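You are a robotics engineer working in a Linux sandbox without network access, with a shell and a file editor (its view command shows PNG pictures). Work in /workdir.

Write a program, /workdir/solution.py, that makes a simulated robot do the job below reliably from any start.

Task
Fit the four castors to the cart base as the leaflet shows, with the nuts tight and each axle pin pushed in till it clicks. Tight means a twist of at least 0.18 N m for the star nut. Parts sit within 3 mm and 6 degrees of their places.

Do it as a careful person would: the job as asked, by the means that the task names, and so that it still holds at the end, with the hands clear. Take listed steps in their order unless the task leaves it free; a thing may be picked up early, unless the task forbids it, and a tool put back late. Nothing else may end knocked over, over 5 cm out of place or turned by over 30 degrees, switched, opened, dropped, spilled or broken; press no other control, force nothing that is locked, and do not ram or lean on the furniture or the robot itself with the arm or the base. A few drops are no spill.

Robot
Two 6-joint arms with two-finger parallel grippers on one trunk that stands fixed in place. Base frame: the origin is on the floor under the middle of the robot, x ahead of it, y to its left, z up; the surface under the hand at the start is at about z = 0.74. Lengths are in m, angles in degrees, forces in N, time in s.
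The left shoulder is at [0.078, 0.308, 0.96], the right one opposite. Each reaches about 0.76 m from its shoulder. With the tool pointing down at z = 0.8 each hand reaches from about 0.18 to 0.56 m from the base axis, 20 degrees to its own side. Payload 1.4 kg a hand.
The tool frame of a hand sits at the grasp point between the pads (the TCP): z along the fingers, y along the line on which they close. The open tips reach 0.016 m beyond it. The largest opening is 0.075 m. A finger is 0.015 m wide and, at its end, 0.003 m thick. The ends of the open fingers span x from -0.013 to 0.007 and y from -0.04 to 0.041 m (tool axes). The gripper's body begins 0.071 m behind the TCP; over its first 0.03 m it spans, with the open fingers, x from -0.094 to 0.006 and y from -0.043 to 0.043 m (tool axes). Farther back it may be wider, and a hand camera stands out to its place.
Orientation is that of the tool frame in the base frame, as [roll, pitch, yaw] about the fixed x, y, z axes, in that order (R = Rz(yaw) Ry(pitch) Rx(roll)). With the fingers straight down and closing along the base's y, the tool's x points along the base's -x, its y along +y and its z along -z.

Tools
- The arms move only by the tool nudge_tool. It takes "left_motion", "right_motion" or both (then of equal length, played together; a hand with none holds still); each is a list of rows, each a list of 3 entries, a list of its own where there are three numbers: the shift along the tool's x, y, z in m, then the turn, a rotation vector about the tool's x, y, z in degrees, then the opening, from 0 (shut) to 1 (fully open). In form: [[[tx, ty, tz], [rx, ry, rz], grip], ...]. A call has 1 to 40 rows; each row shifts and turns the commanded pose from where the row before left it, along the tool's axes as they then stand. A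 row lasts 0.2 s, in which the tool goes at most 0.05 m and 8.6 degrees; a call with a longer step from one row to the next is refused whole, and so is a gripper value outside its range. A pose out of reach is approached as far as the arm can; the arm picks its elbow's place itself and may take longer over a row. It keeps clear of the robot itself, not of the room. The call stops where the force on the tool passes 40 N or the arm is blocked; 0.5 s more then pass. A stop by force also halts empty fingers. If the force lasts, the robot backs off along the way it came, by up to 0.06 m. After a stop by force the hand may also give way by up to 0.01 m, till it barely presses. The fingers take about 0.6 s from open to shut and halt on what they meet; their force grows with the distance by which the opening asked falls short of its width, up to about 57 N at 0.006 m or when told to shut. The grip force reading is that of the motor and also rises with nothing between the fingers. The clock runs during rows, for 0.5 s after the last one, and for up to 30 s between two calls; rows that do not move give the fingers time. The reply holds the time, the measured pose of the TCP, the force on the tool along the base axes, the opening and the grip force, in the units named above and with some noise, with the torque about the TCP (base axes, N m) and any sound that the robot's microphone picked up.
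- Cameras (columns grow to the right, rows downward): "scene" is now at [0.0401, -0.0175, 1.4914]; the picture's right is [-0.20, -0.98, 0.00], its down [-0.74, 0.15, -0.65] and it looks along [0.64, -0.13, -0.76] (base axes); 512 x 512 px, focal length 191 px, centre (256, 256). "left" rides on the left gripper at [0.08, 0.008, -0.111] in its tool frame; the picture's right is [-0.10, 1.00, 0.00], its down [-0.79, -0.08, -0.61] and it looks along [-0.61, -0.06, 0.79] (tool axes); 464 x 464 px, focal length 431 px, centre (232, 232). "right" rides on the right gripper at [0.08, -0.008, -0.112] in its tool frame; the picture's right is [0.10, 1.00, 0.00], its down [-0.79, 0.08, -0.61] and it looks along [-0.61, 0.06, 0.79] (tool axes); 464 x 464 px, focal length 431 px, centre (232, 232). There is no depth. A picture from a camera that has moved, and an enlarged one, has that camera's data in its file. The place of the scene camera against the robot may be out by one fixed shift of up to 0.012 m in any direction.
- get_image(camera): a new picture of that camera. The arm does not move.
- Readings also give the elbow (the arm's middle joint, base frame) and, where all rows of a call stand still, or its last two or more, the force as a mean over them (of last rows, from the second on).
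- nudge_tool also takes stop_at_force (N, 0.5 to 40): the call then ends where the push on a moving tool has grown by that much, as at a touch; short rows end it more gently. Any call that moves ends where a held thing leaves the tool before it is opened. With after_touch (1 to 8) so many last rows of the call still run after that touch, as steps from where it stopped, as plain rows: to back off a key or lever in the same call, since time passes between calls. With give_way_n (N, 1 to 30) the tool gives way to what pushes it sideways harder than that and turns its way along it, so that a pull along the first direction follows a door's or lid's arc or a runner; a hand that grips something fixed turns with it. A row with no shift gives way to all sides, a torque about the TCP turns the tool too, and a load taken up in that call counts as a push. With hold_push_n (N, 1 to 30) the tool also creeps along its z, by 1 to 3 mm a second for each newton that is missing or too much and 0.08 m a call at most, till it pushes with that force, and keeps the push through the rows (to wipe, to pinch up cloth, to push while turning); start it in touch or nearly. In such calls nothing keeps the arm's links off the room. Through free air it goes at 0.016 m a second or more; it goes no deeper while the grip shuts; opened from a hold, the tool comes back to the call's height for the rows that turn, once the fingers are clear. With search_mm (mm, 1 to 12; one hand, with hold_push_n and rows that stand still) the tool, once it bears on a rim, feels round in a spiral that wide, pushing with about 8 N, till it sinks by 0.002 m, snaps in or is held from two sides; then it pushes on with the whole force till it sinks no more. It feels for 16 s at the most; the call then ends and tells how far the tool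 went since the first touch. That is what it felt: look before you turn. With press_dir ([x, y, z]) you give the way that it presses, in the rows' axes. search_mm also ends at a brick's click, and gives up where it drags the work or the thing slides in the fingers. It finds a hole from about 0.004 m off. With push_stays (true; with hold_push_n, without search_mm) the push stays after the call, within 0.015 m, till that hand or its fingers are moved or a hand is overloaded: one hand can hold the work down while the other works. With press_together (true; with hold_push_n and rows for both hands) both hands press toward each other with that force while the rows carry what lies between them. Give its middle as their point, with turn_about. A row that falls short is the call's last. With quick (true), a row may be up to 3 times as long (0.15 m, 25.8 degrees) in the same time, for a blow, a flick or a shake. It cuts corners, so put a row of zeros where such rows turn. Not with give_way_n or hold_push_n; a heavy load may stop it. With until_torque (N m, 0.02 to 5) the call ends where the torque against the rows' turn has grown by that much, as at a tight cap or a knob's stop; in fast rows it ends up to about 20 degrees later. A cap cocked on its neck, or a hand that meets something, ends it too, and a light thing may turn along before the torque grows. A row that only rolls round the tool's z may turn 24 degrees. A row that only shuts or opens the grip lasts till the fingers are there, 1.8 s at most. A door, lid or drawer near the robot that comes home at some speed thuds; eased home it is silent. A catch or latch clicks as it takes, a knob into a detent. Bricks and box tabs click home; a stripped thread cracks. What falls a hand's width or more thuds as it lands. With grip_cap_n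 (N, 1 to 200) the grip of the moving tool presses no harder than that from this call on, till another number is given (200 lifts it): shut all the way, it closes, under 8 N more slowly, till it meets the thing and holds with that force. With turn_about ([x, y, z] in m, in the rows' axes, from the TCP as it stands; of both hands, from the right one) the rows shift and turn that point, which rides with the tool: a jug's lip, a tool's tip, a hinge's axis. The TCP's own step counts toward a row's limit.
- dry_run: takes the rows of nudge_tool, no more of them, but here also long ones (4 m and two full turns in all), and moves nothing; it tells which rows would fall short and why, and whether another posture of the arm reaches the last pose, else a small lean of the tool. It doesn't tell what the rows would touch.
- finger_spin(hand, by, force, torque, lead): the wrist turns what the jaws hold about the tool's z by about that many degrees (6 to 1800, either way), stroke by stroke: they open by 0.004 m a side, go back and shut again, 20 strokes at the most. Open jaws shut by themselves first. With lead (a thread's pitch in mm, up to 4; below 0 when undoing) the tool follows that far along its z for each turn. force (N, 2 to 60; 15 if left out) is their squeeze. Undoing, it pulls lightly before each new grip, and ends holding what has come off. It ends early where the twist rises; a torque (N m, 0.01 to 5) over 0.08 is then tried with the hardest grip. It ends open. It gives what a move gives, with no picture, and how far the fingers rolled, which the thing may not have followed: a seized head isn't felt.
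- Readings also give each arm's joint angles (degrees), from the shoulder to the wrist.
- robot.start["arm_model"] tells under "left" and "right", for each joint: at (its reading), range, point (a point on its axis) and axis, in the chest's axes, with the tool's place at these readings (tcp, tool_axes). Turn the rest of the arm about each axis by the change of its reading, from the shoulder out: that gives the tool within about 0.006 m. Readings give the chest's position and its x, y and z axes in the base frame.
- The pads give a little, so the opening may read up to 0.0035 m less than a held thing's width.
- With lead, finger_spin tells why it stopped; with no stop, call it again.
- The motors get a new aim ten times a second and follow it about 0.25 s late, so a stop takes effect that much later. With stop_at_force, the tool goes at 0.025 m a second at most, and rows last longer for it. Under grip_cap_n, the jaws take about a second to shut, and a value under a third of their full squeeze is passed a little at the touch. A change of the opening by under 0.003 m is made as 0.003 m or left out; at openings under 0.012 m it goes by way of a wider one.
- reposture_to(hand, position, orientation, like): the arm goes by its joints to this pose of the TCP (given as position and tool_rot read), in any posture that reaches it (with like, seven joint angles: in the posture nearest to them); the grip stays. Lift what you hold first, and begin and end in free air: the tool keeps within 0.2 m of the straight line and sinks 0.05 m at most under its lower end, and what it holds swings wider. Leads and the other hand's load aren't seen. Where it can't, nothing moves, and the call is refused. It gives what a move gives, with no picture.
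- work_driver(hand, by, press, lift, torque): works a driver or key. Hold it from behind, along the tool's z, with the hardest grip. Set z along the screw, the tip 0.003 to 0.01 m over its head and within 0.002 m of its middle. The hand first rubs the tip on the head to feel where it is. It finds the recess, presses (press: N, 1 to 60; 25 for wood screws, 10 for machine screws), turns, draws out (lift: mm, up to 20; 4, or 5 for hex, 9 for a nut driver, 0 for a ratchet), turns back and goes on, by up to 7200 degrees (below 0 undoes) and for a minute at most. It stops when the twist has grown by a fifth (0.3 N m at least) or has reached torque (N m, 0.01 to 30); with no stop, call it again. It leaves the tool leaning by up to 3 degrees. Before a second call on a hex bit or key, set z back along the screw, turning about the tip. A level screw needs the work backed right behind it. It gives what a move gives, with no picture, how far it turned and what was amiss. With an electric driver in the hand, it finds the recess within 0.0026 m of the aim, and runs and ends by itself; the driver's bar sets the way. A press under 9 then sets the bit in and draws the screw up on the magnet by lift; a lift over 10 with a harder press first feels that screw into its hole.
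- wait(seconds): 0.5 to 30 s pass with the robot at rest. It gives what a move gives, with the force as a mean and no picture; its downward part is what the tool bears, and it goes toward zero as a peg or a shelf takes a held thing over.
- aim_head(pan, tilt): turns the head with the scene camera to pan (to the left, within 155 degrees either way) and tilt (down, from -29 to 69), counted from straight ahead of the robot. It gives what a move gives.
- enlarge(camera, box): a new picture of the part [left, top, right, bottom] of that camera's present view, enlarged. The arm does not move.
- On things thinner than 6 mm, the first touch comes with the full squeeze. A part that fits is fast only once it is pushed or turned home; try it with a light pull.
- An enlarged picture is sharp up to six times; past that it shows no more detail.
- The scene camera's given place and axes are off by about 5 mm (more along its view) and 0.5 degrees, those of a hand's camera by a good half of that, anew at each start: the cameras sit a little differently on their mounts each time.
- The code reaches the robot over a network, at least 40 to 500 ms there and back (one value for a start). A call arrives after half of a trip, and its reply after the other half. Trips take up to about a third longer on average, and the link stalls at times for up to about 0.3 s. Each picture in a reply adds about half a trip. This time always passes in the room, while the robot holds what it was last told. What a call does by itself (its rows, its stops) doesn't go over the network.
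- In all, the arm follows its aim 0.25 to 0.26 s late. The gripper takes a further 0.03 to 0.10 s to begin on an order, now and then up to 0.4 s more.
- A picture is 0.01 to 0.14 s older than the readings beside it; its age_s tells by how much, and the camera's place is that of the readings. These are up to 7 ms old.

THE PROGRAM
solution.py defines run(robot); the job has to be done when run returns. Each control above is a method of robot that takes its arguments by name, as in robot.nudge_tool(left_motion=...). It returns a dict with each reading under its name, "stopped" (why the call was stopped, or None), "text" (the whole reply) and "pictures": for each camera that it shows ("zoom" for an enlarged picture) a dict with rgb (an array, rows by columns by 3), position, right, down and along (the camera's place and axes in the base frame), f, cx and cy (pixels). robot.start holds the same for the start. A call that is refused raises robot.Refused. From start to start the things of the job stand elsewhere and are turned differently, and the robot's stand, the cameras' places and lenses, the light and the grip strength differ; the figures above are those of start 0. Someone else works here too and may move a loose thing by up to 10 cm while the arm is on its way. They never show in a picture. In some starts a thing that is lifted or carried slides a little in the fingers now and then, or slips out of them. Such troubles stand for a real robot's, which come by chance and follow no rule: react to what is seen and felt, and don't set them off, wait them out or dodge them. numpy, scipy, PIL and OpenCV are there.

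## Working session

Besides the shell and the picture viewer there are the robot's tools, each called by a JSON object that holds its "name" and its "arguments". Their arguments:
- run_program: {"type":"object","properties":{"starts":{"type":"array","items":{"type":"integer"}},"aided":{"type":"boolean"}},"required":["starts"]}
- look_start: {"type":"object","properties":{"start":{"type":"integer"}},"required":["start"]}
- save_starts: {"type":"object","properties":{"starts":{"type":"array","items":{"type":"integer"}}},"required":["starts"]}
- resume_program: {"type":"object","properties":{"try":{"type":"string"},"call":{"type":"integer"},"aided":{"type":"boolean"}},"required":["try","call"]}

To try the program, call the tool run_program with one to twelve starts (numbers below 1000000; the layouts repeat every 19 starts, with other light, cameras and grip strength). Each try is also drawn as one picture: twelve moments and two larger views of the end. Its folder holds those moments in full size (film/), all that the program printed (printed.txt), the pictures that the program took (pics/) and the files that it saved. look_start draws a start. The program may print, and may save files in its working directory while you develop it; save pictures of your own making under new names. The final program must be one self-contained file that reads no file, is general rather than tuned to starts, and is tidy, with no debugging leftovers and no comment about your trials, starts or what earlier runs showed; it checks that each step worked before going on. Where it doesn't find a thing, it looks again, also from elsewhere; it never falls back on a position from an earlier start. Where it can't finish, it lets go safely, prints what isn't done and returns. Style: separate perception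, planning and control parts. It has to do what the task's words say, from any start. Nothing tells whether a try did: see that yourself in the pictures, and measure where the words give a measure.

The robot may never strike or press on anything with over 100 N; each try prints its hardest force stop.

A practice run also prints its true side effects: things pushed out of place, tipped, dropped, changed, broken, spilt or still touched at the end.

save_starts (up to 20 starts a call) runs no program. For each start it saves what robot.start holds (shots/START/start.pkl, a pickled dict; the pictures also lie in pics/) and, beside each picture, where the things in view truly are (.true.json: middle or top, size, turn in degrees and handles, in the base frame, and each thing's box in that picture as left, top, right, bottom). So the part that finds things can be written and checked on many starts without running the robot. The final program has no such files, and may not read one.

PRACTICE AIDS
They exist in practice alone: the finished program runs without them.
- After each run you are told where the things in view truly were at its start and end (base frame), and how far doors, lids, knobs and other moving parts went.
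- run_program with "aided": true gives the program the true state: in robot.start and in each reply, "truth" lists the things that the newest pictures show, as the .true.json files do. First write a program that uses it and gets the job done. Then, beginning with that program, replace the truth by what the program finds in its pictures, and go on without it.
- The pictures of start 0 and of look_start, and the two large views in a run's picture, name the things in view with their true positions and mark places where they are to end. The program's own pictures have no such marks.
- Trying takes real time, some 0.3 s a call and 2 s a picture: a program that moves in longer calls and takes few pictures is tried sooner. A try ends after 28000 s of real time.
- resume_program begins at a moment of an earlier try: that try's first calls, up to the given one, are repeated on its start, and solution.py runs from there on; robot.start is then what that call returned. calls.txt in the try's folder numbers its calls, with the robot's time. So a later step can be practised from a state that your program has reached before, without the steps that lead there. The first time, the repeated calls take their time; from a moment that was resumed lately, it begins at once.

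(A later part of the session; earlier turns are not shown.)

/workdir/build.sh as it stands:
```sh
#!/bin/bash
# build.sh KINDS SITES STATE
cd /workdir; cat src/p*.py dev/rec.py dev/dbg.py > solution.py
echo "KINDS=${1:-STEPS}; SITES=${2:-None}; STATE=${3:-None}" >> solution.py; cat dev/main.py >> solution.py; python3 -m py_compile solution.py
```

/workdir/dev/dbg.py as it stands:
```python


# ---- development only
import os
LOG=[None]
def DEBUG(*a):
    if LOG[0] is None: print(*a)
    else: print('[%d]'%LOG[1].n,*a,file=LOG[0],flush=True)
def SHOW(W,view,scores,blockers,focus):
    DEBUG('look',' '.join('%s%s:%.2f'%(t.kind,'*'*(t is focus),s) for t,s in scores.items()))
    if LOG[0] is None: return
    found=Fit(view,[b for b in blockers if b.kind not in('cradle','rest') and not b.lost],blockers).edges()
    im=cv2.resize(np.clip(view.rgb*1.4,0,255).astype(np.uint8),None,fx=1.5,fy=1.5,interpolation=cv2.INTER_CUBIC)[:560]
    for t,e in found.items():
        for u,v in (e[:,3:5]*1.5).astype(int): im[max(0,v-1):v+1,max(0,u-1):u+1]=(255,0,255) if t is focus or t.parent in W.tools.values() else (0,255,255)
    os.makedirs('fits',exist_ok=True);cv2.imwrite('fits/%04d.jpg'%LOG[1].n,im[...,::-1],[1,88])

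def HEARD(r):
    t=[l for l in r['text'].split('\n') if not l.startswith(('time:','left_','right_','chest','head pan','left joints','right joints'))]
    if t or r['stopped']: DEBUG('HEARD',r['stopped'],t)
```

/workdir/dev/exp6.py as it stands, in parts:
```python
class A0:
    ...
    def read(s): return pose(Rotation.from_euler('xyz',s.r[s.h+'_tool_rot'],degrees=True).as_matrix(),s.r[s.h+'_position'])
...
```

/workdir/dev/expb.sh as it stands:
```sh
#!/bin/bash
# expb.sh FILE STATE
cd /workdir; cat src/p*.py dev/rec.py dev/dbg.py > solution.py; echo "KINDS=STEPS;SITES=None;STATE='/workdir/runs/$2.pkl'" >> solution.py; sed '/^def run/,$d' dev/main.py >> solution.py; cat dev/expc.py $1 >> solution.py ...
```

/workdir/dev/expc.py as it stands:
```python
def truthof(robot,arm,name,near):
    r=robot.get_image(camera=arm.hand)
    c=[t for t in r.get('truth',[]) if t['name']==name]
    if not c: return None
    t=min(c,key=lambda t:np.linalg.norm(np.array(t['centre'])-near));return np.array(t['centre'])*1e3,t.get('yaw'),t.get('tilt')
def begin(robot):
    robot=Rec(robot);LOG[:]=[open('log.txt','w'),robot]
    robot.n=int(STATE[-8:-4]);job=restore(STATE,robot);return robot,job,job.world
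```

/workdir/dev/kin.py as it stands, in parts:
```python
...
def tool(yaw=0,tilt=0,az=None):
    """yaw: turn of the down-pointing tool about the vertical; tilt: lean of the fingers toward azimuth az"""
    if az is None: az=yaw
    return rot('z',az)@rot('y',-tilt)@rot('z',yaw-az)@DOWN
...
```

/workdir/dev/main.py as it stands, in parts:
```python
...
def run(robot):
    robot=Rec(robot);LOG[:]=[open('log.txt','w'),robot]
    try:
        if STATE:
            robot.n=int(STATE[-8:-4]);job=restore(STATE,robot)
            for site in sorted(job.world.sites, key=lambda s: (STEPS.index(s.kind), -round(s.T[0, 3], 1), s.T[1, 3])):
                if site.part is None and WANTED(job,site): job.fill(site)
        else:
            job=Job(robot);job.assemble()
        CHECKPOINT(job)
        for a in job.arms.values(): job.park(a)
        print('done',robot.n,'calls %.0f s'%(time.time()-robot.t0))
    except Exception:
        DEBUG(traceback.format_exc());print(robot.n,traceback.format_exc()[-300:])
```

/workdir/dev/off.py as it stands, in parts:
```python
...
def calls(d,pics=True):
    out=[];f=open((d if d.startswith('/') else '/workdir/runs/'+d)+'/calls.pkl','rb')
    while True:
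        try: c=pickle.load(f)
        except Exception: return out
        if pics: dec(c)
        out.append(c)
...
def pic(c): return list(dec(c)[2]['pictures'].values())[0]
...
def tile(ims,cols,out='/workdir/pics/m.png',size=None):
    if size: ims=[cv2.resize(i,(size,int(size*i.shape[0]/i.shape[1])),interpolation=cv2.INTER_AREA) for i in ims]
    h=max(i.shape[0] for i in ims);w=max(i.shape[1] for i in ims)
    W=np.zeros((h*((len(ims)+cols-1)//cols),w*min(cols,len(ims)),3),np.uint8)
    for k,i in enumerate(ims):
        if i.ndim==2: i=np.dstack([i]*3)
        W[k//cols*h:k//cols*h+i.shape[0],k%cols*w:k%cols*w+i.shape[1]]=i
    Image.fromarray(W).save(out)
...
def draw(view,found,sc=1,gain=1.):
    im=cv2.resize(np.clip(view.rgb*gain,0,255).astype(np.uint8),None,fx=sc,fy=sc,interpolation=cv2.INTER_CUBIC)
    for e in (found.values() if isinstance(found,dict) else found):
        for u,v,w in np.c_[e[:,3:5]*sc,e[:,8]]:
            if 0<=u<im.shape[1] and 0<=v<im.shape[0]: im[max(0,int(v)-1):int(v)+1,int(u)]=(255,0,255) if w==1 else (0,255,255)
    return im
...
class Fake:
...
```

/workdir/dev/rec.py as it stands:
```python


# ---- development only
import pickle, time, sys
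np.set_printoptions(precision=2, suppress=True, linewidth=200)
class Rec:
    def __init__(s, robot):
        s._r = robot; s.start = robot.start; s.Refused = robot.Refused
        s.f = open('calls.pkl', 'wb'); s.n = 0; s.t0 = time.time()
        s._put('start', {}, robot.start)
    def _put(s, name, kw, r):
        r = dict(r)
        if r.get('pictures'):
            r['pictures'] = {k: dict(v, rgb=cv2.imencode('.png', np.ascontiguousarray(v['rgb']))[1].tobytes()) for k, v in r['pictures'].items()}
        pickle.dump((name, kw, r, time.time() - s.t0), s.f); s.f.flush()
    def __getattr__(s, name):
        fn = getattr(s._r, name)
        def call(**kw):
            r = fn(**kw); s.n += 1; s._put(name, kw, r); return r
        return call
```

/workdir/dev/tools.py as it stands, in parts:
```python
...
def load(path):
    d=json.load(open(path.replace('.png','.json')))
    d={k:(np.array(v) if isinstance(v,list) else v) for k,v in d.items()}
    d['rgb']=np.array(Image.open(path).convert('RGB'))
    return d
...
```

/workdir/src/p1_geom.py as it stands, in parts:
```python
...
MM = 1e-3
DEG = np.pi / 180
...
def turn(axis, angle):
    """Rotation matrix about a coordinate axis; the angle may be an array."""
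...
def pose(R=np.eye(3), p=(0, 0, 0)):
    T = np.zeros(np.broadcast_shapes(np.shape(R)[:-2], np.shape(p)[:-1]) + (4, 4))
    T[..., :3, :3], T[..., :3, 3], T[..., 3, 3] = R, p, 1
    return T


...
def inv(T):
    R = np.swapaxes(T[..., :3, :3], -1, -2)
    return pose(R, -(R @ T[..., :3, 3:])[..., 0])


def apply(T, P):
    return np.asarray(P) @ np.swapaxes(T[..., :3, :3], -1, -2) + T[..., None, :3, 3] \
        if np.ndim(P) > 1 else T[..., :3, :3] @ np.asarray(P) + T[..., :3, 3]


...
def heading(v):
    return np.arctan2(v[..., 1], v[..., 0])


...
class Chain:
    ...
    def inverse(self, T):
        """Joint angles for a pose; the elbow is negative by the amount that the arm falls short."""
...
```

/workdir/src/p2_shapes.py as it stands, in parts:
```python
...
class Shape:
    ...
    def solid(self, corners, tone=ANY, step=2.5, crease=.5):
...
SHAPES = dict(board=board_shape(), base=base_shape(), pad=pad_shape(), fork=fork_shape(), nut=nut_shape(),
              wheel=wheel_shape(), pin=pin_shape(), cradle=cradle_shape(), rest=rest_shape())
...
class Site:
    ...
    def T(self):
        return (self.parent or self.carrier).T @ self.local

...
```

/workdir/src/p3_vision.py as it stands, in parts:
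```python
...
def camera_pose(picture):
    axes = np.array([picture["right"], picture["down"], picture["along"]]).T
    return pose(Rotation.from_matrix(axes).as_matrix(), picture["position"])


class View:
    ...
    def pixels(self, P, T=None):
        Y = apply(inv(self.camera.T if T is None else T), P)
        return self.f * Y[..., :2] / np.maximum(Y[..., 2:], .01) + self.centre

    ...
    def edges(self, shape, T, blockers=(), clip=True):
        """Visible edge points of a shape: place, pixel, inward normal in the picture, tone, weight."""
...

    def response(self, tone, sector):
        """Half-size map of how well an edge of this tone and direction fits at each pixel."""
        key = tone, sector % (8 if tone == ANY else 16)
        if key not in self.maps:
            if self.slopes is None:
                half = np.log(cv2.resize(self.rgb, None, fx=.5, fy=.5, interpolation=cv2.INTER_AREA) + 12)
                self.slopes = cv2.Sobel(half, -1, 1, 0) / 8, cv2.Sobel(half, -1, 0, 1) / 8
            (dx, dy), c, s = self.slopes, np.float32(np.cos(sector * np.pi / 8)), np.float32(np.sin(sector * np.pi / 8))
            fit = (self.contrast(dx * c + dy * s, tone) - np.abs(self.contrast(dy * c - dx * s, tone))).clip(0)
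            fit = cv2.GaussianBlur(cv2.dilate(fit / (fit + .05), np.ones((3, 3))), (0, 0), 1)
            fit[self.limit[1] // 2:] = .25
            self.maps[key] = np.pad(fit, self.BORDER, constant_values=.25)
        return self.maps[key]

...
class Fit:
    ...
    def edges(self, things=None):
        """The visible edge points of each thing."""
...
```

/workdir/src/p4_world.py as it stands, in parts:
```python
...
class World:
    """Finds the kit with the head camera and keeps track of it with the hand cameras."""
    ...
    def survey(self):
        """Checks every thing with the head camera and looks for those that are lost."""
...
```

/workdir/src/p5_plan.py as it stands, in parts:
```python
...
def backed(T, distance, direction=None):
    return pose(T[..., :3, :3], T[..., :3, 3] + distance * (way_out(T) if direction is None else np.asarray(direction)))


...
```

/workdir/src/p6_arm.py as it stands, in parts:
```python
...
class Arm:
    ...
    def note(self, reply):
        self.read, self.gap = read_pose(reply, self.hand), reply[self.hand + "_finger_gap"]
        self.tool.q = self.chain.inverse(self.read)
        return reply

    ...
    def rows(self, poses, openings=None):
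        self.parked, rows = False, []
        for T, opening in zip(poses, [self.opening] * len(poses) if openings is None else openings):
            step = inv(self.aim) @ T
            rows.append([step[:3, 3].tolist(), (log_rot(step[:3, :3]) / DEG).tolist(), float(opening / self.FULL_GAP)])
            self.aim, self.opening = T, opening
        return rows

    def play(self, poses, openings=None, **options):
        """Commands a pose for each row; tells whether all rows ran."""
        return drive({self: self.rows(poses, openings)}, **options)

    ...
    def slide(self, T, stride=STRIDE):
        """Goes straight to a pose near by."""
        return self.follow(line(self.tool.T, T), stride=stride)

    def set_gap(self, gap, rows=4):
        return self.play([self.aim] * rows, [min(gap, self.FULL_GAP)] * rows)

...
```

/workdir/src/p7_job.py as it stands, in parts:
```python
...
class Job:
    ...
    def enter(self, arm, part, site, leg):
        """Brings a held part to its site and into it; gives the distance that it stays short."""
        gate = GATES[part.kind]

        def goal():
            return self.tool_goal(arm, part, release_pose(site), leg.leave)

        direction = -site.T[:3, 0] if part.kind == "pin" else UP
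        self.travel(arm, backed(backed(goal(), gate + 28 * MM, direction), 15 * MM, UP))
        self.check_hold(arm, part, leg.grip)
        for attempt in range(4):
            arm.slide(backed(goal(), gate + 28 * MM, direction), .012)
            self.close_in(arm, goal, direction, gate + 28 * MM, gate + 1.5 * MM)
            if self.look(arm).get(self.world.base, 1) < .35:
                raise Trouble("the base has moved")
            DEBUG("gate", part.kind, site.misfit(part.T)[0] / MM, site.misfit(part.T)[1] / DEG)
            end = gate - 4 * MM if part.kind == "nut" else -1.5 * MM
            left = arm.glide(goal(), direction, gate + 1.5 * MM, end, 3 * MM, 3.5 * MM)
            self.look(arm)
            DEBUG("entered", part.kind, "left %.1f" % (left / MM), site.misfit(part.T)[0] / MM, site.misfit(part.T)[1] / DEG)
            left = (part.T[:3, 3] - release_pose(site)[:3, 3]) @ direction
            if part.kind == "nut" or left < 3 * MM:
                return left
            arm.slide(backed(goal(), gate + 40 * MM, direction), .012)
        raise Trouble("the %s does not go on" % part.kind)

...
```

```bash
cd /workdir; grep -v "glide\|look " runs/015_start14/log.txt | cut -c1-200 | head -n 70
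```

```text
[205] q6 [ 117.   -117.     -2.7    52.71]
[207] back t 262 u [-0.39 -0.58 -0.17  0.14  0.02 -0.57] tq [-0.01 -0.02 -0.02] gap 42.2 pos [-1.49 -1.44 22.54] yaw -4.6
[210] end 0 True t 268 u [ 0.05 -0.83  0.1   0.71 -0.56  0.6 ] tq [-0.15  0.04  0.09] gap 27.2 pos [ 0.26 -0.75 21.02] yaw 177.8
[212] truth (array([352.,  55., 800.]), 149.0, 0)
[214] back t 274 u [-0.31 -0.77  0.14 -0.25  0.12 -0.49] tq [ 0.01  0.   -0.02] gap 42.2 pos [-1.41 -1.83 21.76] yaw -4.6
[217] end 1 True t 280 u [-0.1  -0.29 -0.78  1.38 -0.82  0.65] tq [-0.01 -0.02  0.01] gap 27.2 pos [-0.5  -0.87 20.81] yaw 178.1
[220] back t 286 u [-0.44 -0.81  0.29 -0.4  -0.02 -0.51] tq [-0.02 -0.02 -0.03] gap 42.2 pos [-1.78 -1.32 21.69] yaw -4.5
[223] end 2 True t 292 u [-0.02 -0.52 -0.36  1.   -0.74  0.23] tq [-0.28 -0.03  0.01] gap 26.8 pos [-0.14 -0.76 20.41] yaw 177.6
[226] back t 298 u [-0.38 -0.5  -0.26 -0.03 -0.29 -0.54] tq [ 0.01 -0.01 -0.01] gap 41.8 pos [-1.31 -2.83 21.41] yaw -4.6
[229] end 3 True t 304 u [-0.14 -0.38 -0.56  1.15 -1.02  0.73] tq [0.12 0.02 0.  ] gap 26.6 pos [-0.3  -1.18 19.97] yaw 178.2
[231] truth (array([352.,  55., 799.]), -19.0, 0)
[233] back t 310 u [-0.33 -0.71  0.06 -0.18 -0.2  -0.5 ] tq [ 0.01 -0.02 -0.04] gap 41.6 pos [-0.82 -2.33 20.6 ] yaw -4.6
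[236] end 4 True t 317 u [-0.04 -0.54 -0.26  1.13 -1.18  0.63] tq [-0.11  0.03  0.03] gap 23.6 pos [ 1.38 -1.09 19.36] yaw 178.0
[239] back t 322 u [-0.29 -0.83  0.33 -0.46 -0.15 -0.45] tq [-0.06 -0.01 -0.03] gap 41.6 pos [-0.63 -2.33 20.21] yaw -4.6
[242] end 5 True t 329 u [-0.07 -0.82  0.15  0.49 -0.38  1.27] tq [0.06 0.03 0.06] gap 23.8 pos [-1.3  -0.75 19.07] yaw 178.6
[245] back t 335 u [-0.48 -0.59 -0.03 -0.2  -0.43 -0.64] tq [-0.03 -0.04  0.02] gap 41.8 pos [-1.39 -2.32 20.24] yaw -4.6
[248] end 6 True t 342 u [-0.02 -0.6  -0.16  0.74 -0.4   1.12] tq [0.06 0.1  0.1 ] gap 23.8 pos [-1.02 -0.95 18.83] yaw 178.4
[250] truth (array([351.,  55., 797.]), 178.0, 0)
[252] back t 348 u [-0.06 -0.84  0.54 -0.48 -0.29 -0.43] tq [-0.03  0.   -0.02] gap 40.8 pos [ 1.72 -2.74 20.09] yaw -4.8
[255] end 7 True t 354 u [-0.26  0.07 -1.4   1.01 -0.17  0.47] tq [-0.18  0.21  0.07] gap 23.8 pos [-5.51 -1.56 18.74] yaw 178.0
[258] back t 360 u [ 0.08 -0.48  0.08  0.19 -0.33 -0.39] tq [-0.01  0.01 -0.05] gap 40.6 pos [ 3.28 -2.66 20.62] yaw -4.9
[261] end 8 True t 367 u [-0.32 -0.59 -0.13 -0.11  0.12  1.31] tq [ 0.31 -0.1   0.07] gap 23.8 pos [-6.25 -1.03 18.83] yaw 178.9
[264] back t 373 u [ 0.2  -0.69  0.33 -0.11 -1.14 -0.43] tq [ 0.02 -0.02 -0.02] gap 43.0 pos [ 5.74 -4.93 20.04] yaw -5.0
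[267] end 9 True t 380 u [-0.33 -0.43 -0.41 -0.23  0.43  1.19] tq [0.08 0.08 0.07] gap 23.8 pos [-8.06 -1.42 18.73] yaw 178.8
[269] truth (array([351.,  55., 796.]), -1.0, 0)
[271] back t 387 u [ 0.02 -0.61  0.31 -0.08 -0.87 -0.53] tq [-0.03 -0.03  0.01] gap 43.2 pos [ 4.09 -3.44 19.91] yaw -4.9
[274] end 10 True t 396 u [-0.34 -0.16 -0.72 -0.05  0.26  0.78] tq [0.08 0.05 0.07] gap 23.8 pos [-7.88 -1.53 18.91] yaw 178.4
[277] back t 401 u [-0.31 -0.38  0.07  0.01 -0.6  -0.47] tq [ 0.02 -0.03 -0.05] gap 41.8 pos [ 1.26 -1.64 19.98] yaw -4.6
[279] HEARD stopped in row 17 (right hand): the torque grew by the amount asked; the commanded pose is now the measured one ['stopped in row 17 (right hand): the torque grew by the amount asked; the c
[280] end 11 False t 409 u [ 0.01  0.04 -0.1   0.06 -0.   -0.09] tq [ 0.   -0.06  0.02] gap 23.8 pos [-2.78 -5.67 19.48] yaw -121.0
[282]  slow t 411 u [-0.06  0.04 -0.1   0.07 -0.01  1.14] tq [-0.03  0.04  0.06] gap 23.8 pos [-2.4  -5.88 19.47] yaw -121.2
[284]  slow t 414 u [-0.13  0.36 -0.64  0.51 -0.01  2.17] tq [-0.02  0.18  0.19] gap 23.8 pos [-2.24 -6.11 19.52] yaw -121.6
[286]  slow t 416 u [-0.14  0.33 -0.59  0.42  0.05  2.66] tq [-0.04  0.15  0.24] gap 23.8 pos [-2.39 -6.34 19.49] yaw -122.6
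[288]  slow t 418 u [-0.22  0.38 -0.68  0.52 -0.1   2.68] tq [0.04 0.18 0.28] gap 23.8 pos [-2.54 -6.28 19.46] yaw -124.0
[290]  slow t 421 u [-0.23  0.45 -0.8   0.62 -0.05  2.87] tq [0.02 0.13 0.27] gap 23.8 pos [-2.7  -6.33 19.4 ] yaw -125.3
[292]  slow t 423 u [-0.29  0.38 -0.64  0.57 -0.09  3.11] tq [0.01 0.21 0.34] gap 23.8 pos [-2.64 -5.96 19.46] yaw -126.5
[294]  slow t 425 u [-0.3   0.53 -0.89  0.84 -0.15  3.  ] tq [-0.04  0.2   0.39] gap 23.8 pos [-2.62 -5.92 19.38] yaw -128.1
[296]  slow t 428 u [-0.31  0.49 -0.83  0.66 -0.19  3.09] tq [0.07 0.14 0.33] gap 23.8 pos [-2.98 -6.46 19.37] yaw -129.5
[298]  slow t 430 u [-0.3   0.42 -0.67  0.63 -0.14  3.2 ] tq [0.01 0.11 0.35] gap 23.8 pos [-2.75 -6.2  19.4 ] yaw -130.9
[300]  slow t 432 u [-0.33  0.41 -0.64  0.66 -0.19  3.37] tq [0.   0.1  0.39] gap 23.8 pos [-2.71 -6.14 19.35] yaw -132.2
[302]  slow t 435 u [-0.33  0.31 -0.45  0.53 -0.12  3.57] tq [0.01 0.09 0.41] gap 23.8 pos [-2.78 -6.07 19.3 ] yaw -133.5
[304]  slow t 437 u [-0.34  0.23 -0.29  0.39 -0.16  3.56] tq [0.07 0.05 0.4 ] gap 23.8 pos [-2.84 -6.11 19.35] yaw -135.0
[306]  slow t 440 u [-0.33  0.23 -0.28  0.46 -0.12  3.57] tq [0.06 0.08 0.39] gap 23.8 pos [-2.82 -5.95 19.27] yaw -136.5
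[308]  slow t 442 u [-0.31  0.14 -0.1   0.35 -0.05  3.59] tq [0.07 0.1  0.48] gap 23.8 pos [-2.8  -5.89 19.21] yaw -138.0
[311] open t 446 u [-0.07  0.03 -0.04 -0.02 -0.1   0.03] tq [-0.01  0.    0.  ] gap 41.8 pos [-3.08 -5.89 19.33] yaw -137.9
[313] truth (array([350.,  53., 795.]), 43.0, 0) (array([430., -13., 773.]), -89.0, 0)
```

```bash
cd /workdir
ls runs/015_start14/*.pkl; cat > dev/exp7.py <<'E'
def run(robot):
    robot,job,W=begin(robot)
    site=[s for s in W.sites if s.kind=='nut' and s.corner==(-1,1)][0]
    leg=job.leg;arm=job.arms[leg.hand]
    for i in range(16):
        r=robot.nudge_tool(right_motion=arm.rows([arm.aim@pose(turn('z',3.5*DEG))]*3));arm.note(r);HEARD(r)
        DEBUG('u6 %.2f'%((arm.chain.inverse(arm.aim)-arm.tool.q)[5]/DEG),'tq',r[arm.hand+'_wrist_torque'][2],'gap %.1f'%(arm.gap/MM),'pos',apply(inv(site.T),arm.tool.T[:3,3])/MM,'yaw %.1f'%(heading(arm.tool.T[:3,0])/DEG))
        if i%4==3:DEBUG('truth',truthof(robot,arm,'star nut',site.T[:3,3]),truthof(robot,arm,'cart base',site.T[:3,3]))
    arm.play([arm.read]*2);arm.set_gap(.042,3)
    arm.slide(backed(arm.tool.T,.05))
E
dev/expb.sh dev/exp7.py 015_start14/state_0280
```

```text
runs/015_start14/calls.pkl
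runs/015_start14/state_0280.pkl
```

{"name": "resume_program", "arguments": {"try": "015_start14", "call": 280, "aided": true}}

```text
start 14: the program ran to its end; ended at 439 s after 27 calls; force stops 0; side effects: none; picture: runs/016_start14/film.png
truly, at the start (base frame, m): cart base middle [0.545, -0.03, 0.773], turned -90.0 degrees; bumper pad middle [0.392, 0.348, 0.753], turned -90.0 degrees; castor fork middle [0.392, 0.21, 0.771], turned -90.0 degrees; castor wheel middle [0.392, -0.251, 0.776], turned -90.0 degrees; bumper pad middle [0.474, 0.348, 0.753], turned -90.0 degrees; castor fork middle [0.474, 0.21, 0.771], turned -90.0 degrees; castor wheel middle [0.474, -0.251, 0.776], turned -90.0 degrees; bumper pad middle [0.556, 0.348, 0.753], turned -90.0 degrees; castor fork middle [0.556, 0.21, 0.771], turned -90.0 degrees; castor wheel middle [0.556, -0.251, 0.776], turned -90.0 degrees; bumper pad middle [0.655, 0.318, 0.753], turned 21.0 degrees; castor fork middle [0.638, 0.21, 0.771], turned -90.0 degrees; castor wheel middle [0.638, -0.251, 0.776], turned -90.0 degrees; star nut middle [0.411, -0.504, 0.748], turned -16.0 degrees; axle pin middle [0.397, -0.335, 0.763], turned -90.0 degrees; star nut middle [0.537, -0.483, 0.751], turned -66.0 degrees
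truly, at the end (base frame, m): cart base middle [0.43, -0.013, 0.773], turned -89.0 degrees; bumper pad middle [0.349, 0.083, 0.779], turned 91.0 degrees; castor fork middle [0.349, 0.087, 0.805], turned -89.0 degrees; bumper pad middle [0.474, 0.348, 0.753], turned -90.0 degrees; castor fork middle [0.474, 0.21, 0.771], turned -90.0 degrees; bumper pad middle [0.556, 0.348, 0.753], turned -90.0 degrees; castor fork middle [0.556, 0.21, 0.771], turned -90.0 degrees; bumper pad middle [0.655, 0.318, 0.753], turned 21.0 degrees; castor fork middle [0.638, 0.21, 0.771], turned -90.0 degrees; castor wheel middle [0.638, -0.25, 0.776], turned -90.0 degrees; star nut middle [0.35, 0.053, 0.795], turned 6.0 degrees; star nut middle [0.537, -0.483, 0.751], turned -66.0 degrees; star nut middle [0.494, -0.424, 0.757], turned -44.0 degrees; star nut middle [0.625, -0.377, 0.757], turned -8.0 degrees; castor kit board middle [0.515, -0.03, 0.753], turned -90.0 degrees
```

```bash
cd /workdir; grep -v "glide\|look \|joints allow" runs/016_start14/log.txt | cut -c1-200 | head -n 40
python3 - <<'E'
import re
s=open('/workdir/src/p7_job.py').read()
s=s.replace("end, 3 * MM, 3.5 * MM)","end, 3 * MM, (12 if part.kind == 'pin' else 3.5) * MM)").replace("if part.kind == \"nut\" else -1.5 * MM","if part.kind == \"nut\" else -6 * MM if part.kind == 'pin' else -1.5 * MM")
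open('/workdir/src/p7_job.py','w').write(s)
E
./build.sh STEPS "[(0,1)]" "'/workdir/runs/012_start14/state_0228.pkl'"; sed -i 's/if site.part is None and WANTED/if site.kind=="pin" and site.part is None and WANTED/' solution.py
```

```text
[281] u6 2.34 tq 0.28 gap 23.8 pos [-2.35 -6.11 19.43] yaw -121.9
[282] u6 3.12 tq 0.37 gap 23.8 pos [-2.45 -6.   19.24] yaw -124.5
[283] u6 3.51 tq 0.37 gap 23.8 pos [-2.7  -6.09 19.32] yaw -127.6
[284] u6 3.54 tq 0.39 gap 23.8 pos [-2.75 -5.9  19.29] yaw -131.0
[286] truth (array([350.,  52., 795.]), 50.0, 0) (array([430., -13., 773.]), -89.0, 0)
[287] u6 3.82 tq 0.48 gap 23.8 pos [-3.11 -6.19 19.27] yaw -134.2
[288] u6 4.01 tq 0.58 gap 23.8 pos [-2.68 -5.89 19.31] yaw -137.5
[289] u6 4.29 tq 0.57 gap 23.8 pos [-3.35 -6.47 18.99] yaw -140.7
[290] u6 4.64 tq 0.57 gap 23.8 pos [-3.31 -6.34 19.09] yaw -143.8
[292] truth (array([350.,  52., 795.]), 37.0, 0) (array([430., -13., 773.]), -89.0, 0)
[293] u6 4.86 tq 0.62 gap 23.8 pos [-3.2  -6.11 18.92] yaw -147.1
[294] u6 5.18 tq 0.7 gap 23.8 pos [-3.08 -5.77 18.86] yaw -150.3
[295] u6 5.62 tq 0.7 gap 24.0 pos [-3.25 -5.84 18.83] yaw -153.3
[296] u6 5.51 tq 0.76 gap 24.0 pos [-3.46 -5.5  18.63] yaw -156.9
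[298] truth (array([350.,  53., 795.]), 25.0, 0) (array([430., -13., 773.]), -89.0, 0)
[299] u6 3.19 tq 0.39 gap 24.0 pos [-3.7  -5.18 18.59] yaw -162.9
[300] u6 1.93 tq 0.13 gap 24.0 pos [-3.69 -4.91 18.39] yaw -167.8
[301] u6 2.13 tq 0.08 gap 24.0 pos [-3.68 -4.63 18.35] yaw -171.2
[302] u6 1.66 tq 0.13 gap 24.0 pos [-3.71 -4.66 18.39] yaw -175.2
[304] truth (array([350.,  53., 795.]), 6.0, 0) (array([430., -13., 773.]), -89.0, 0)
```

{"name": "resume_program", "arguments": {"try": "012_start14", "call": 228}}

```text
start 14: the program ran to its end; ended at 672 s after 59 calls; force stops 0; side effects: none; picture: runs/017_start14/film.png
truly, at the start (base frame, m): cart base middle [0.545, -0.03, 0.773], turned -90.0 degrees; bumper pad middle [0.392, 0.348, 0.753], turned -90.0 degrees; castor fork middle [0.392, 0.21, 0.771], turned -90.0 degrees; castor wheel middle [0.392, -0.251, 0.776], turned -90.0 degrees; bumper pad middle [0.474, 0.348, 0.753], turned -90.0 degrees; castor fork middle [0.474, 0.21, 0.771], turned -90.0 degrees; castor wheel middle [0.474, -0.251, 0.776], turned -90.0 degrees; bumper pad middle [0.556, 0.348, 0.753], turned -90.0 degrees; castor fork middle [0.556, 0.21, 0.771], turned -90.0 degrees; castor wheel middle [0.556, -0.251, 0.776], turned -90.0 degrees; bumper pad middle [0.655, 0.318, 0.753], turned 21.0 degrees; castor fork middle [0.638, 0.21, 0.771], turned -90.0 degrees; castor wheel middle [0.638, -0.251, 0.776], turned -90.0 degrees; star nut middle [0.411, -0.504, 0.748], turned -16.0 degrees; axle pin middle [0.397, -0.335, 0.763], turned -90.0 degrees; star nut middle [0.537, -0.483, 0.751], turned -66.0 degrees
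truly, at the end (base frame, m): cart base middle [0.431, -0.011, 0.773], turned -89.0 degrees; bumper pad middle [0.351, 0.085, 0.779], turned 91.0 degrees; castor fork middle [0.351, 0.09, 0.805], turned -89.0 degrees; castor wheel middle [0.351, 0.115, 0.817], turned -89.0 degrees; bumper pad middle [0.474, 0.348, 0.753], turned -90.0 degrees; castor fork middle [0.474, 0.21, 0.771], turned -90.0 degrees; castor wheel middle [0.474, -0.25, 0.776], turned -90.0 degrees; bumper pad middle [0.556, 0.348, 0.753], turned -90.0 degrees; castor fork middle [0.556, 0.21, 0.771], turned -90.0 degrees; castor wheel middle [0.556, -0.25, 0.776], turned -90.0 degrees; bumper pad middle [0.655, 0.318, 0.753], turned 21.0 degrees; castor fork middle [0.638, 0.21, 0.771], turned -90.0 degrees; castor wheel middle [0.638, -0.25, 0.776], turned -90.0 degrees; star nut middle [0.352, 0.055, 0.798], turned 133.0 degrees; axle pin middle [0.343, 0.115, 0.818], turned -89.0 degrees; star nut middle [0.537, -0.483, 0.751], turned -66.0 degrees
done 287 calls 172 s
```

```bash
cd /workdir; grep -v "look \|joints allow" runs/017_start14/log.txt | cut -c1-170 | awk '/gate pin/{f=1} f' | head -n 40
```

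```text
[255] gate pin [-30.05   1.15   1.86] 0.3673215298619701
[256]   glide 15.8 left 16.6 [ 0.   -0.5  -0.27 -0.27 -0.32  0.09] q [-0.21  0.08 -0.22  0.03 -0.42 -0.05] u [-0.15  0.14  0.08  0.17 -0.26 -0.62]
[257]   glide 12.7 left 13.1 [-0.    0.02 -0.45 -0.06 -0.01  0.04] q [-0.06 -0.04 -0.03  0.01 -0.04 -0.02] u [-0.08  0.04  0.19  0.16 -0.25 -0.6 ]
[258]   glide 9.6 left 9.9 [ 0.   -0.48 -0.78  0.03  0.01  0.06] q [ 0.    0.11 -0.39  0.31  0.03  0.06] u [-0.04  0.18 -0.18  0.46 -0.21 -0.53]
[259]   glide 6.5 left 8.0 [ 0.   -0.46 -0.85 -0.16  0.24  0.19] q [-0.09 -0.02 -0.15 -0.06  0.15  0.09] u [-0.13  0.09 -0.08  0.19 -0.07 -0.49]
[260]   glide 3.3 left 7.1 [ 0.   -0.55 -1.17 -0.14  0.55  0.18] q [-0.22  0.11 -0.43 -0.1   0.4  -0.11] u [-0.29  0.21 -0.4   0.13  0.29 -0.65]
[261]   glide 0.2 left 6.2 [ 0.   -0.62 -0.89 -0.11  0.96  0.16] q [-0.3   0.22 -0.53 -0.33  0.75 -0.27] u [-0.45  0.36 -0.66 -0.14  0.92 -0.85]
[262]   glide -2.9 left 2.5 [ 0.   -0.99  0.26 -0.41  0.92  0.48] q [-0.29  0.09 -0.02 -0.86  0.61  0.1 ] u [-0.54  0.3  -0.33 -0.78  1.3  -0.57]
[263]   glide -6.0 left 0.7 [ 0.01 -1.07  0.67 -0.51  0.94  0.55] q [-0.42  0.19 -0.1  -0.99  0.56  0.04] u [-0.77  0.44 -0.42 -1.21  1.68 -0.6 ]
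[264] entered pin left 0.7 [-11.33  -0.49   0.83] 2.1588739573378453
[267] placed pin 0.26 [-11.33  -0.49   0.83] 2.158873957337843
[273]   glide 24.5 left 25.5 [-0.83 -1.99  0.    0.14 -0.18 -0.33] q [ 0.47  0.06  0.16 -0.13  0.24  0.12] u [ 0.89  0.25  0.95 -0.42  0.56  0.86]
[274]   glide 21.0 left 21.2 [-1.08 -0.09  0.    0.04 -0.18 -0.23] q [ 0.2   0.28 -0.36  0.19  0.13 -0.05] u [ 0.95  0.5   0.5  -0.15  0.62  0.78]
[275]   glide 17.5 left 17.0 [-0.67  0.8   0.    0.04  0.21 -0.1 ] q [-0.09 -0.02 -0.1  -0.1  -0.11 -0.18] u [ 0.8   0.29  0.63 -0.37  0.47  0.61]
[276]   glide 14.0 left 15.0 [ 0.32 -0.12 -0.   -0.06  0.02 -0.06] q [-0.04  0.05  0.17 -0.22 -0.07 -0.1 ] u [ 0.78  0.36  0.87 -0.53  0.43  0.56]
[278]   glide 10.5 left 9.6 [-0.21 -0.2   0.   -0.21  0.11 -0.2 ] q [-0.07 -0.05 -0.14  0.19 -0.27 -0.25] u [ 0.74  0.41  0.5  -0.28  0.29  0.44]
[279]   glide 7.0 left 6.2 [ 0.21 -0.02 -0.   -0.21  0.01  0.22] q [-0.11 -0.02 -0.16  0.32 -0.17  0.12] u [ 0.65  0.42  0.43 -0.08  0.21  0.64]
[280]   glide 3.5 left 3.8 [-0.48 -0.    0.   -0.21 -0.09  0.13] q [-0.01  0.27 -0.3   0.24 -0.11  0.13] u [ 0.59  0.7   0.23 -0.04  0.15  0.74]
[281]   glide 0.0 left -0.1 [-0.26  0.39  0.   -0.11  0.11 -0.2 ] q [-0.1   0.06 -0.09 -0.03 -0.19 -0.29] u [ 0.49  0.58  0.34 -0.23 -0.09  0.49]
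[282] HEARD None ['heard: snap']
[282] squeezed gap 44.8
[285] pin home [-0.3  -0.11 -0.22]
```

```bash
cd /workdir && grep -o "heard[^']*" runs/016_start14/log.txt
cat /tmp/s.py; ls runs | tr '\n' ' '
cat > /tmp/n.py <<'E'
exec(open('/workdir/dev/off.py').read())
ims=[]
for d in sorted(glob.glob('/workdir/runs/008_*')):
    C=calls(d);s=int(d.split('start')[1])
    tr={}
    for c in C:
        for t in c[2].get('truth',[]):
            if t['name']=='star nut': tr.setdefault(tuple(np.round(t['centre'],2)),t)
    Z=[pic(c) for c in C[5:9]]
    print(s,[(t['centre'],t['tilt']) for t in tr.values()])
    for t in list(tr.values())[:4]:
        best=None
        for p in Z:
            Y=apply(inv(camera_pose(p)),t['centre']);u,v=Y[:2]/Y[2]*p['f']+(p['cx'],p['cy'])
            m=min(u,v,512-u,512-v)
            if best is None or m>best[0]:best=m,p,int(u),int(v)
        _,p,u,v=best
        im=np.pad(p['rgb'],((60,60),(60,60),(0,0)))[max(v,-20)+60-36:max(v,-20)+60+36,max(u,-20)+60-36:max(u,-20)+60+36]
        ims.append(cv2.resize(im,(108,108),interpolation=cv2.INTER_CUBIC) if im.size else np.zeros((108,108,3),np.uint8))
tile(ims,12)
E
python3 /tmp/n.py
```

```text
exec(open('/workdir/dev/off.py').read())
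for d in sys.argv[1:]:
    C=calls('008_start'+d,False);F=Fake(C);F.queue=[C[4]];F.aim_head=lambda **k:0
    J=Job(F);W=J.world;P=J.planner;W.survey()
    t=time.time();g=P.base_goal();print('goal',W.base.T[:2,3],g[:2,3],P.base_cost(g),time.time()-t)
    try: h,gr=P.choose(W.base,BASE_GRIPS,g);print(h,gr.tilt,(W.base.T@gr.T)[:3,3])
    except Trouble as e: print(e)
    W.lay(W.base,g)
    for k in STEPS:
        parts=sorted([p for p in W.parts if p.kind==k and not p.lost],key=lambda p:p.T[0,3])
        for site,p in zip(sorted([s for s in W.sites if s.kind==k],key=lambda s:(-round(s.T[0,3],1),s.T[1,3])),parts):
            t=time.time();print(p.T[:2,3],'->',site.T[:2,3],end=' ');leg=P.route(p,site)
            if time.time()-t>2: print('slow',time.time()-t)
            if leg is None:
                try: h,b,w=P.sweep(p,.04 if k=='pad' else .012);print('   sweep',h,b[:3,3],np.arccos(-b[2,2])/DEG,w)
                except Trouble as e: print('   ',e)
            p.put(site.T,site.parent,0);site.part=p
002_start0 003_start0 004_start0 005_start0 006_start0 006_start11 006_start15 006_start19 007_start0 007_start15 008_start0 008_start1 008_start12 008_start13 008_start14 008_start16 008_start18 008_start2 008_start29 008_start42 008_start7 008_start9 009_start0 010_start0 011_start14 011_start7 012_start14 012_start7 013_start14 014_start14 015_start14 016_start14 017_start14 0 [([0.465, -0.471, 0.757], 0), ([0.539, -0.462, 0.757], 0)]
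1 [([0.375, -0.432, 0.757], 0), ([0.518, -0.456, 0.757], 0)]
12 [([0.421, -0.429, 0.757], 0), ([0.328, -0.46, 0.751], 53)]
13 [([0.331, -0.458, 0.752], 62), ([0.404, -0.456, 0.757], 0)]
14 [([0.411, -0.504, 0.748], 0), ([0.537, -0.483, 0.751], 53)]
16 [([0.41, -0.323, 0.757], 0), ([0.347, -0.454, 0.748], 0)]
18 [([0.51, -0.404, 0.757], 0), ([0.331, -0.317, 0.751], 53)]
2 [([0.434, -0.364, 0.757], 0), ([0.52, -0.401, 0.748], 0), ([0.365, -0.38, 0.749], 10)]
29 [([0.476, -0.381, 0.749], 10), ([0.521, -0.288, 0.757], 0), ([0.388, -0.363, 0.757], 0)]
42 [([0.349, -0.508, 0.748], 0), ([0.365, -0.44, 0.757], 0)]
7 [([0.388, -0.459, 0.748], 0), ([0.338, -0.434, 0.748], 0)]
9 [([0.416, -0.395, 0.757], 0), ([0.4, -0.479, 0.749], 11)]
```

View /workdir/pics/m.png

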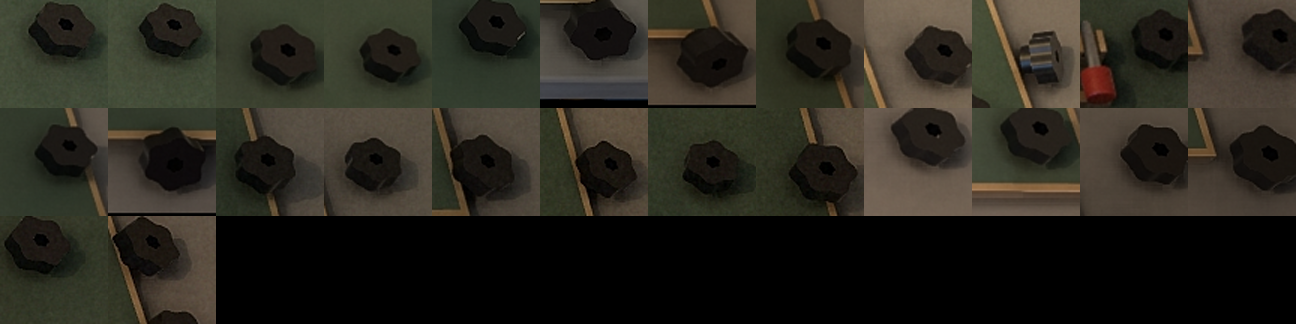

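```bash
cd /workdir && cat > /tmp/n.py <<'E'
exec(open('/workdir/dev/off.py').read())
for s in range(19):
    tr={}
    for f in glob.glob('/workdir/shots/%d/pics/*.true.json'%s):
        for t in json.load(open(f))['things']:
            if t['name'] in('star nut','cart base','bumper pad'): tr.setdefault((t['name'],)+tuple(t['centre']),t)
    print(s,'yc',[t['centre'][1] for t in tr.values() if t['name']=='cart base'],' '.join('(%.3f %.3f %.0f %d)'%(t['centre'][0],t['centre'][1],t['centre'][2]*1e3-700,t['tilt']) for t in tr.values() if t['name']=='star nut'),'| pads',' '.join('(%.2f %.2f %d/%d)'%(*t['centre'][:2],t['yaw'],t['tilt']) for t in tr.values() if t['name']=='bumper pad' and abs(abs(t['yaw'])-90)>1))
E
python3 /tmp/n.py
```

```text
0 yc [-0.08]  | pads (0.37 0.29 104/0)
1 yc [-0.107] (0.375 -0.432 57 0) (0.518 -0.456 57 0) | pads (0.37 0.28 80/0)
2 yc [0.081] (0.434 -0.364 57 0) (0.520 -0.401 48 0) (0.365 -0.380 49 10) | pads 
3 yc [-0.077] (0.556 -0.459 57 0) (0.348 -0.307 57 0) | pads 
4 yc [-0.03] (0.349 -0.508 48 0) (0.365 -0.440 57 0) | pads (0.37 0.35 -150/0) (0.67 0.35 -28/0)
5 yc [-0.03] (0.429 -0.451 57 0) (0.431 -0.510 48 0) (0.519 -0.375 57 0) | pads (0.37 0.33 -9/0)
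6 yc [-0.08] (0.384 -0.428 57 0) (0.455 -0.420 57 0) | pads (0.67 0.30 94/0)
7 yc [0.024] (0.388 -0.459 48 0) (0.338 -0.434 48 0) | pads 
8 yc [-0.028] (0.449 -0.509 48 0) (0.421 -0.429 57 0) | pads (0.36 0.37 61/0) (0.68 0.34 107/0)
9 yc [-0.03] (0.416 -0.395 57 0) (0.400 -0.479 49 11) | pads (0.36 0.33 -159/0) (0.68 0.34 -62/0)
10 yc [0.07] (0.476 -0.381 49 10) (0.521 -0.288 57 0) | pads (0.68 0.44 -14/0)
11 yc [-0.03] (0.512 -0.469 57 0) (0.412 -0.485 48 0) | pads (0.68 0.32 -179/0)
12 yc [-0.05] (0.421 -0.429 57 0) (0.328 -0.460 51 53) | pads (0.36 0.36 57/0)
13 yc [-0.03] (0.331 -0.458 52 62) | pads (0.40 0.36 -100/0) (0.67 0.37 -44/0)
14 yc [-0.03] (0.411 -0.504 48 0) (0.537 -0.483 51 53) | pads (0.66 0.32 21/0)
15 yc [-0.03] (0.400 -0.376 57 0) (0.484 -0.376 57 0) | pads (0.36 0.36 172/0)
16 yc [0.02] (0.410 -0.323 57 0) (0.347 -0.454 48 0) | pads (0.66 0.41 -46/0)
17 yc [-0.03] (0.357 -0.454 57 0) (0.344 -0.296 57 0) | pads (0.35 0.36 -70/0)
18 yc [0.019] (0.510 -0.404 57 0) (0.331 -0.317 51 53) | pads (0.36 0.41 172/0) (0.66 0.41 50/0)
```

```bash
cd /workdir && python3 - <<'E'
s=open('/workdir/src/p3_vision.py').read()
s=s.replace('''    def response(self, tone, sector):''','''    def plainness(self, solid, T):
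        """Near 1 where the inside of a solid's outline is of one hue and darker than what surrounds it."""
        uv = self.pixels(apply(T, solid.corners))
        rings = [uv.mean(0) + s * (uv - uv.mean(0)) for s in (.3, .55, .8, 1.7, 2.1)]
        inner, outer = (np.clip(np.concatenate(r), 0, self.limit - 1).astype(int) for r in (rings[:3], rings[3:]))
        inner, outer = (np.log(self.rgb[at[:, 1], at[:, 0]] + 12) @ self.OPPONENT for at in (inner, outer))
        mottle = np.linalg.norm(inner[:, 1:] - np.median(inner[:, 1:], 0), axis=1).mean()
        return mottle, np.percentile(outer[:, 0], 75) - np.median(inner[:, 0])

    def response(self, tone, sector):''')
open('/workdir/src/p3_vision.py','w').write(s)
E
cat > /tmp/n.py <<'E'
exec(open('/workdir/dev/off.py').read())
ims=[];LOG[:]=[open('/dev/null','w'),type('N',(),dict(n=0))]
tf=World.try_fit
for d in sys.argv[2:]:
    C=calls('008_start'+d,False);F=Fake(C);F.queue=[C[4]];F.aim_head=lambda **k:0
    J=Job(F);W=J.world;T_=[]
    def spy(self,view,thing,bl,span=0):
        s,T=tf(self,view,thing,bl,span)
        if thing.kind=='nut': T_.append((s,T,view))
        return s,T
    World.try_fit=spy
    t=time.time();W.survey();seen=[];out=[]
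    for s,T,view in sorted(T_,key=lambda t:-t[0]):
        m=apply(T,SHAPES['nut'].centre)
        if any(np.linalg.norm(m-x)<.015 for x in seen) or len(seen)>5: continue
        seen.append(m);a,b=view.plainness(SHAPES['nut'].solids[0],T)
        out.append('(%.2f %.2f|%d) %.2f m%.2f d%.2f'%(m[0],m[1],np.arccos(T[2,2])/DEG,s,a,b))
        u,v=view.pixels(m).astype(int);im=draw(view,[view.edges(SHAPES['nut'],T)],1,1.6)
        ims.append(np.pad(im,((60,60),(60,60),(0,0)))[v+60-36:v+60+36,u+60-36:u+60+36])
    ims+=[np.zeros((72,72,3),np.uint8)]*(6-len(seen))
    print(d,'%.0fs'%(time.time()-t),' '.join(out))
tile(ims,6,sys.argv[1])
E
(python3 /tmp/n.py /tmp/a.png 0 1 2 7 9 12 > /tmp/a.txt &  python3 /tmp/n.py /tmp/b.png 13 14 16 18 29 42 > /tmp/b.txt; wait); cat /tmp/a.txt /tmp/b.txt; python3 -c "
from PIL import Image;import numpy as np
a=np.hstack([np.array(Image.open(f)) for f in ('/tmp/a.png','/tmp/b.png')]);Image.fromarray(a).resize((1296,648),Image.BICUBIC).save('/workdir/pics/m.png')"
```

```text
0 11s (0.55 -0.47|0) 0.74 m0.12 d0.55 (0.56 -0.55|0) 0.74 m0.10 d0.96 (0.47 -0.47|0) 0.71 m0.12 d0.54 (0.71 -0.33|46) 0.49 m0.19 d1.07 (0.70 -0.33|52) 0.42 m0.22 d1.06 (0.54 -0.09|53) 0.38 m0.06 d0.04
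1 9s (0.50 -0.55|0) 0.76 m0.08 d0.95 (0.64 -0.43|0) 0.71 m0.08 d0.56 (0.53 -0.46|0) 0.70 m0.09 d0.56 (0.38 -0.44|0) 0.64 m0.10 d0.53 (0.67 -0.33|56) 0.40 m0.09 d0.58 (0.56 -0.28|58) 0.37 m0.09 d1.72
2 9s (0.52 -0.40|0) 0.71 m0.10 d0.97 (0.44 -0.36|1) 0.71 m0.09 d0.82 (0.67 -0.16|58) 0.66 m0.12 d0.68 (0.37 -0.38|7) 0.64 m0.10 d0.94 (0.70 -0.52|54) 0.45 m0.07 d0.66 (0.55 0.25|59) 0.38 m0.04 d0.96
7 9s (0.38 -0.46|0) 0.76 m0.09 d0.95 (0.53 -0.40|0) 0.70 m0.09 d0.60 (0.66 -0.34|0) 0.70 m0.10 d0.56 (0.33 -0.44|0) 0.69 m0.09 d0.87 (0.40 0.34|62) 0.37 m0.18 d0.90 (0.52 0.43|54) 0.37 m0.24 d0.53
9 9s (0.41 -0.47|9) 0.72 m0.15 d0.96 (0.36 -0.47|8) 0.71 m0.12 d0.89 (0.43 -0.39|0) 0.70 m0.14 d0.53 (0.70 -0.37|60) 0.47 m0.13 d1.02 (0.72 -0.38|11) 0.47 m0.14 d0.94 (0.40 -0.46|47) 0.39 m0.16 d0.97
12 9s (0.70 -0.43|1) 0.74 m0.08 d1.02 (0.44 -0.44|0) 0.70 m0.09 d0.50 (0.35 -0.47|52) 0.68 m0.06 d1.19 (0.48 -0.39|0) 0.67 m0.08 d0.53 (0.80 0.20|48) 0.52 m0.03 d0.57 (0.49 -0.23|57) 0.34 m0.07 d0.75
13 11s (0.74 -0.36|0) 0.71 m0.05 d1.03 (0.40 -0.46|0) 0.68 m0.10 d0.60 (0.44 -0.27|0) 0.60 m0.10 d0.43 (0.78 0.21|47) 0.48 m0.04 d0.47 (0.33 -0.46|52) 0.44 m0.06 d1.11 (0.49 -0.28|56) 0.40 m0.09 d0.38
14 11s (0.63 -0.39|0) 0.72 m0.10 d0.52 (0.42 -0.51|0) 0.71 m0.08 d0.94 (0.50 -0.43|0) 0.66 m0.09 d0.54 (0.54 -0.49|0) 0.39 m0.22 d0.54 (0.50 -0.28|55) 0.37 m0.08 d0.38 (0.53 0.38|55) 0.34 m0.27 d0.44
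16 9s (0.65 -0.34|0) 0.68 m0.12 d0.56 (0.35 -0.46|0) 0.67 m0.10 d0.92 (0.41 -0.33|0) 0.64 m0.11 d0.57 (0.50 -0.23|57) 0.42 m0.12 d0.42 (0.50 -0.44|4) 0.42 m0.09 d1.17 (0.41 0.33|64) 0.37 m0.23 d0.84
18 11s (0.52 -0.41|1) 0.75 m0.09 d0.58 (0.75 -0.29|0) 0.75 m0.04 d1.02 (0.67 -0.20|56) 0.71 m0.13 d0.51 (0.42 -0.36|0) 0.67 m0.08 d0.50 (0.34 -0.32|53) 0.57 m0.09 d1.26 (0.64 0.36|47) 0.41 m0.19 d0.34
29 10s (0.38 -0.36|1) 0.76 m0.16 d0.68 (0.70 -0.33|8) 0.75 m0.15 d1.01 (0.47 -0.38|7) 0.72 m0.14 d0.97 (0.51 -0.29|0) 0.67 m0.13 d0.57 (0.68 -0.32|53) 0.54 m0.15 d1.04 (0.70 0.40|55) 0.52 m0.15 d0.86
42 9s (0.67 -0.25|57) 0.78 m0.15 d0.39 (0.75 -0.31|0) 0.73 m0.04 d1.01 (0.47 -0.48|8) 0.69 m0.07 d0.93 (0.36 -0.51|0) 0.68 m0.07 d0.90 (0.37 -0.44|0) 0.62 m0.07 d0.55 (0.69 0.30|50) 0.43 m0.28 d1.14
```

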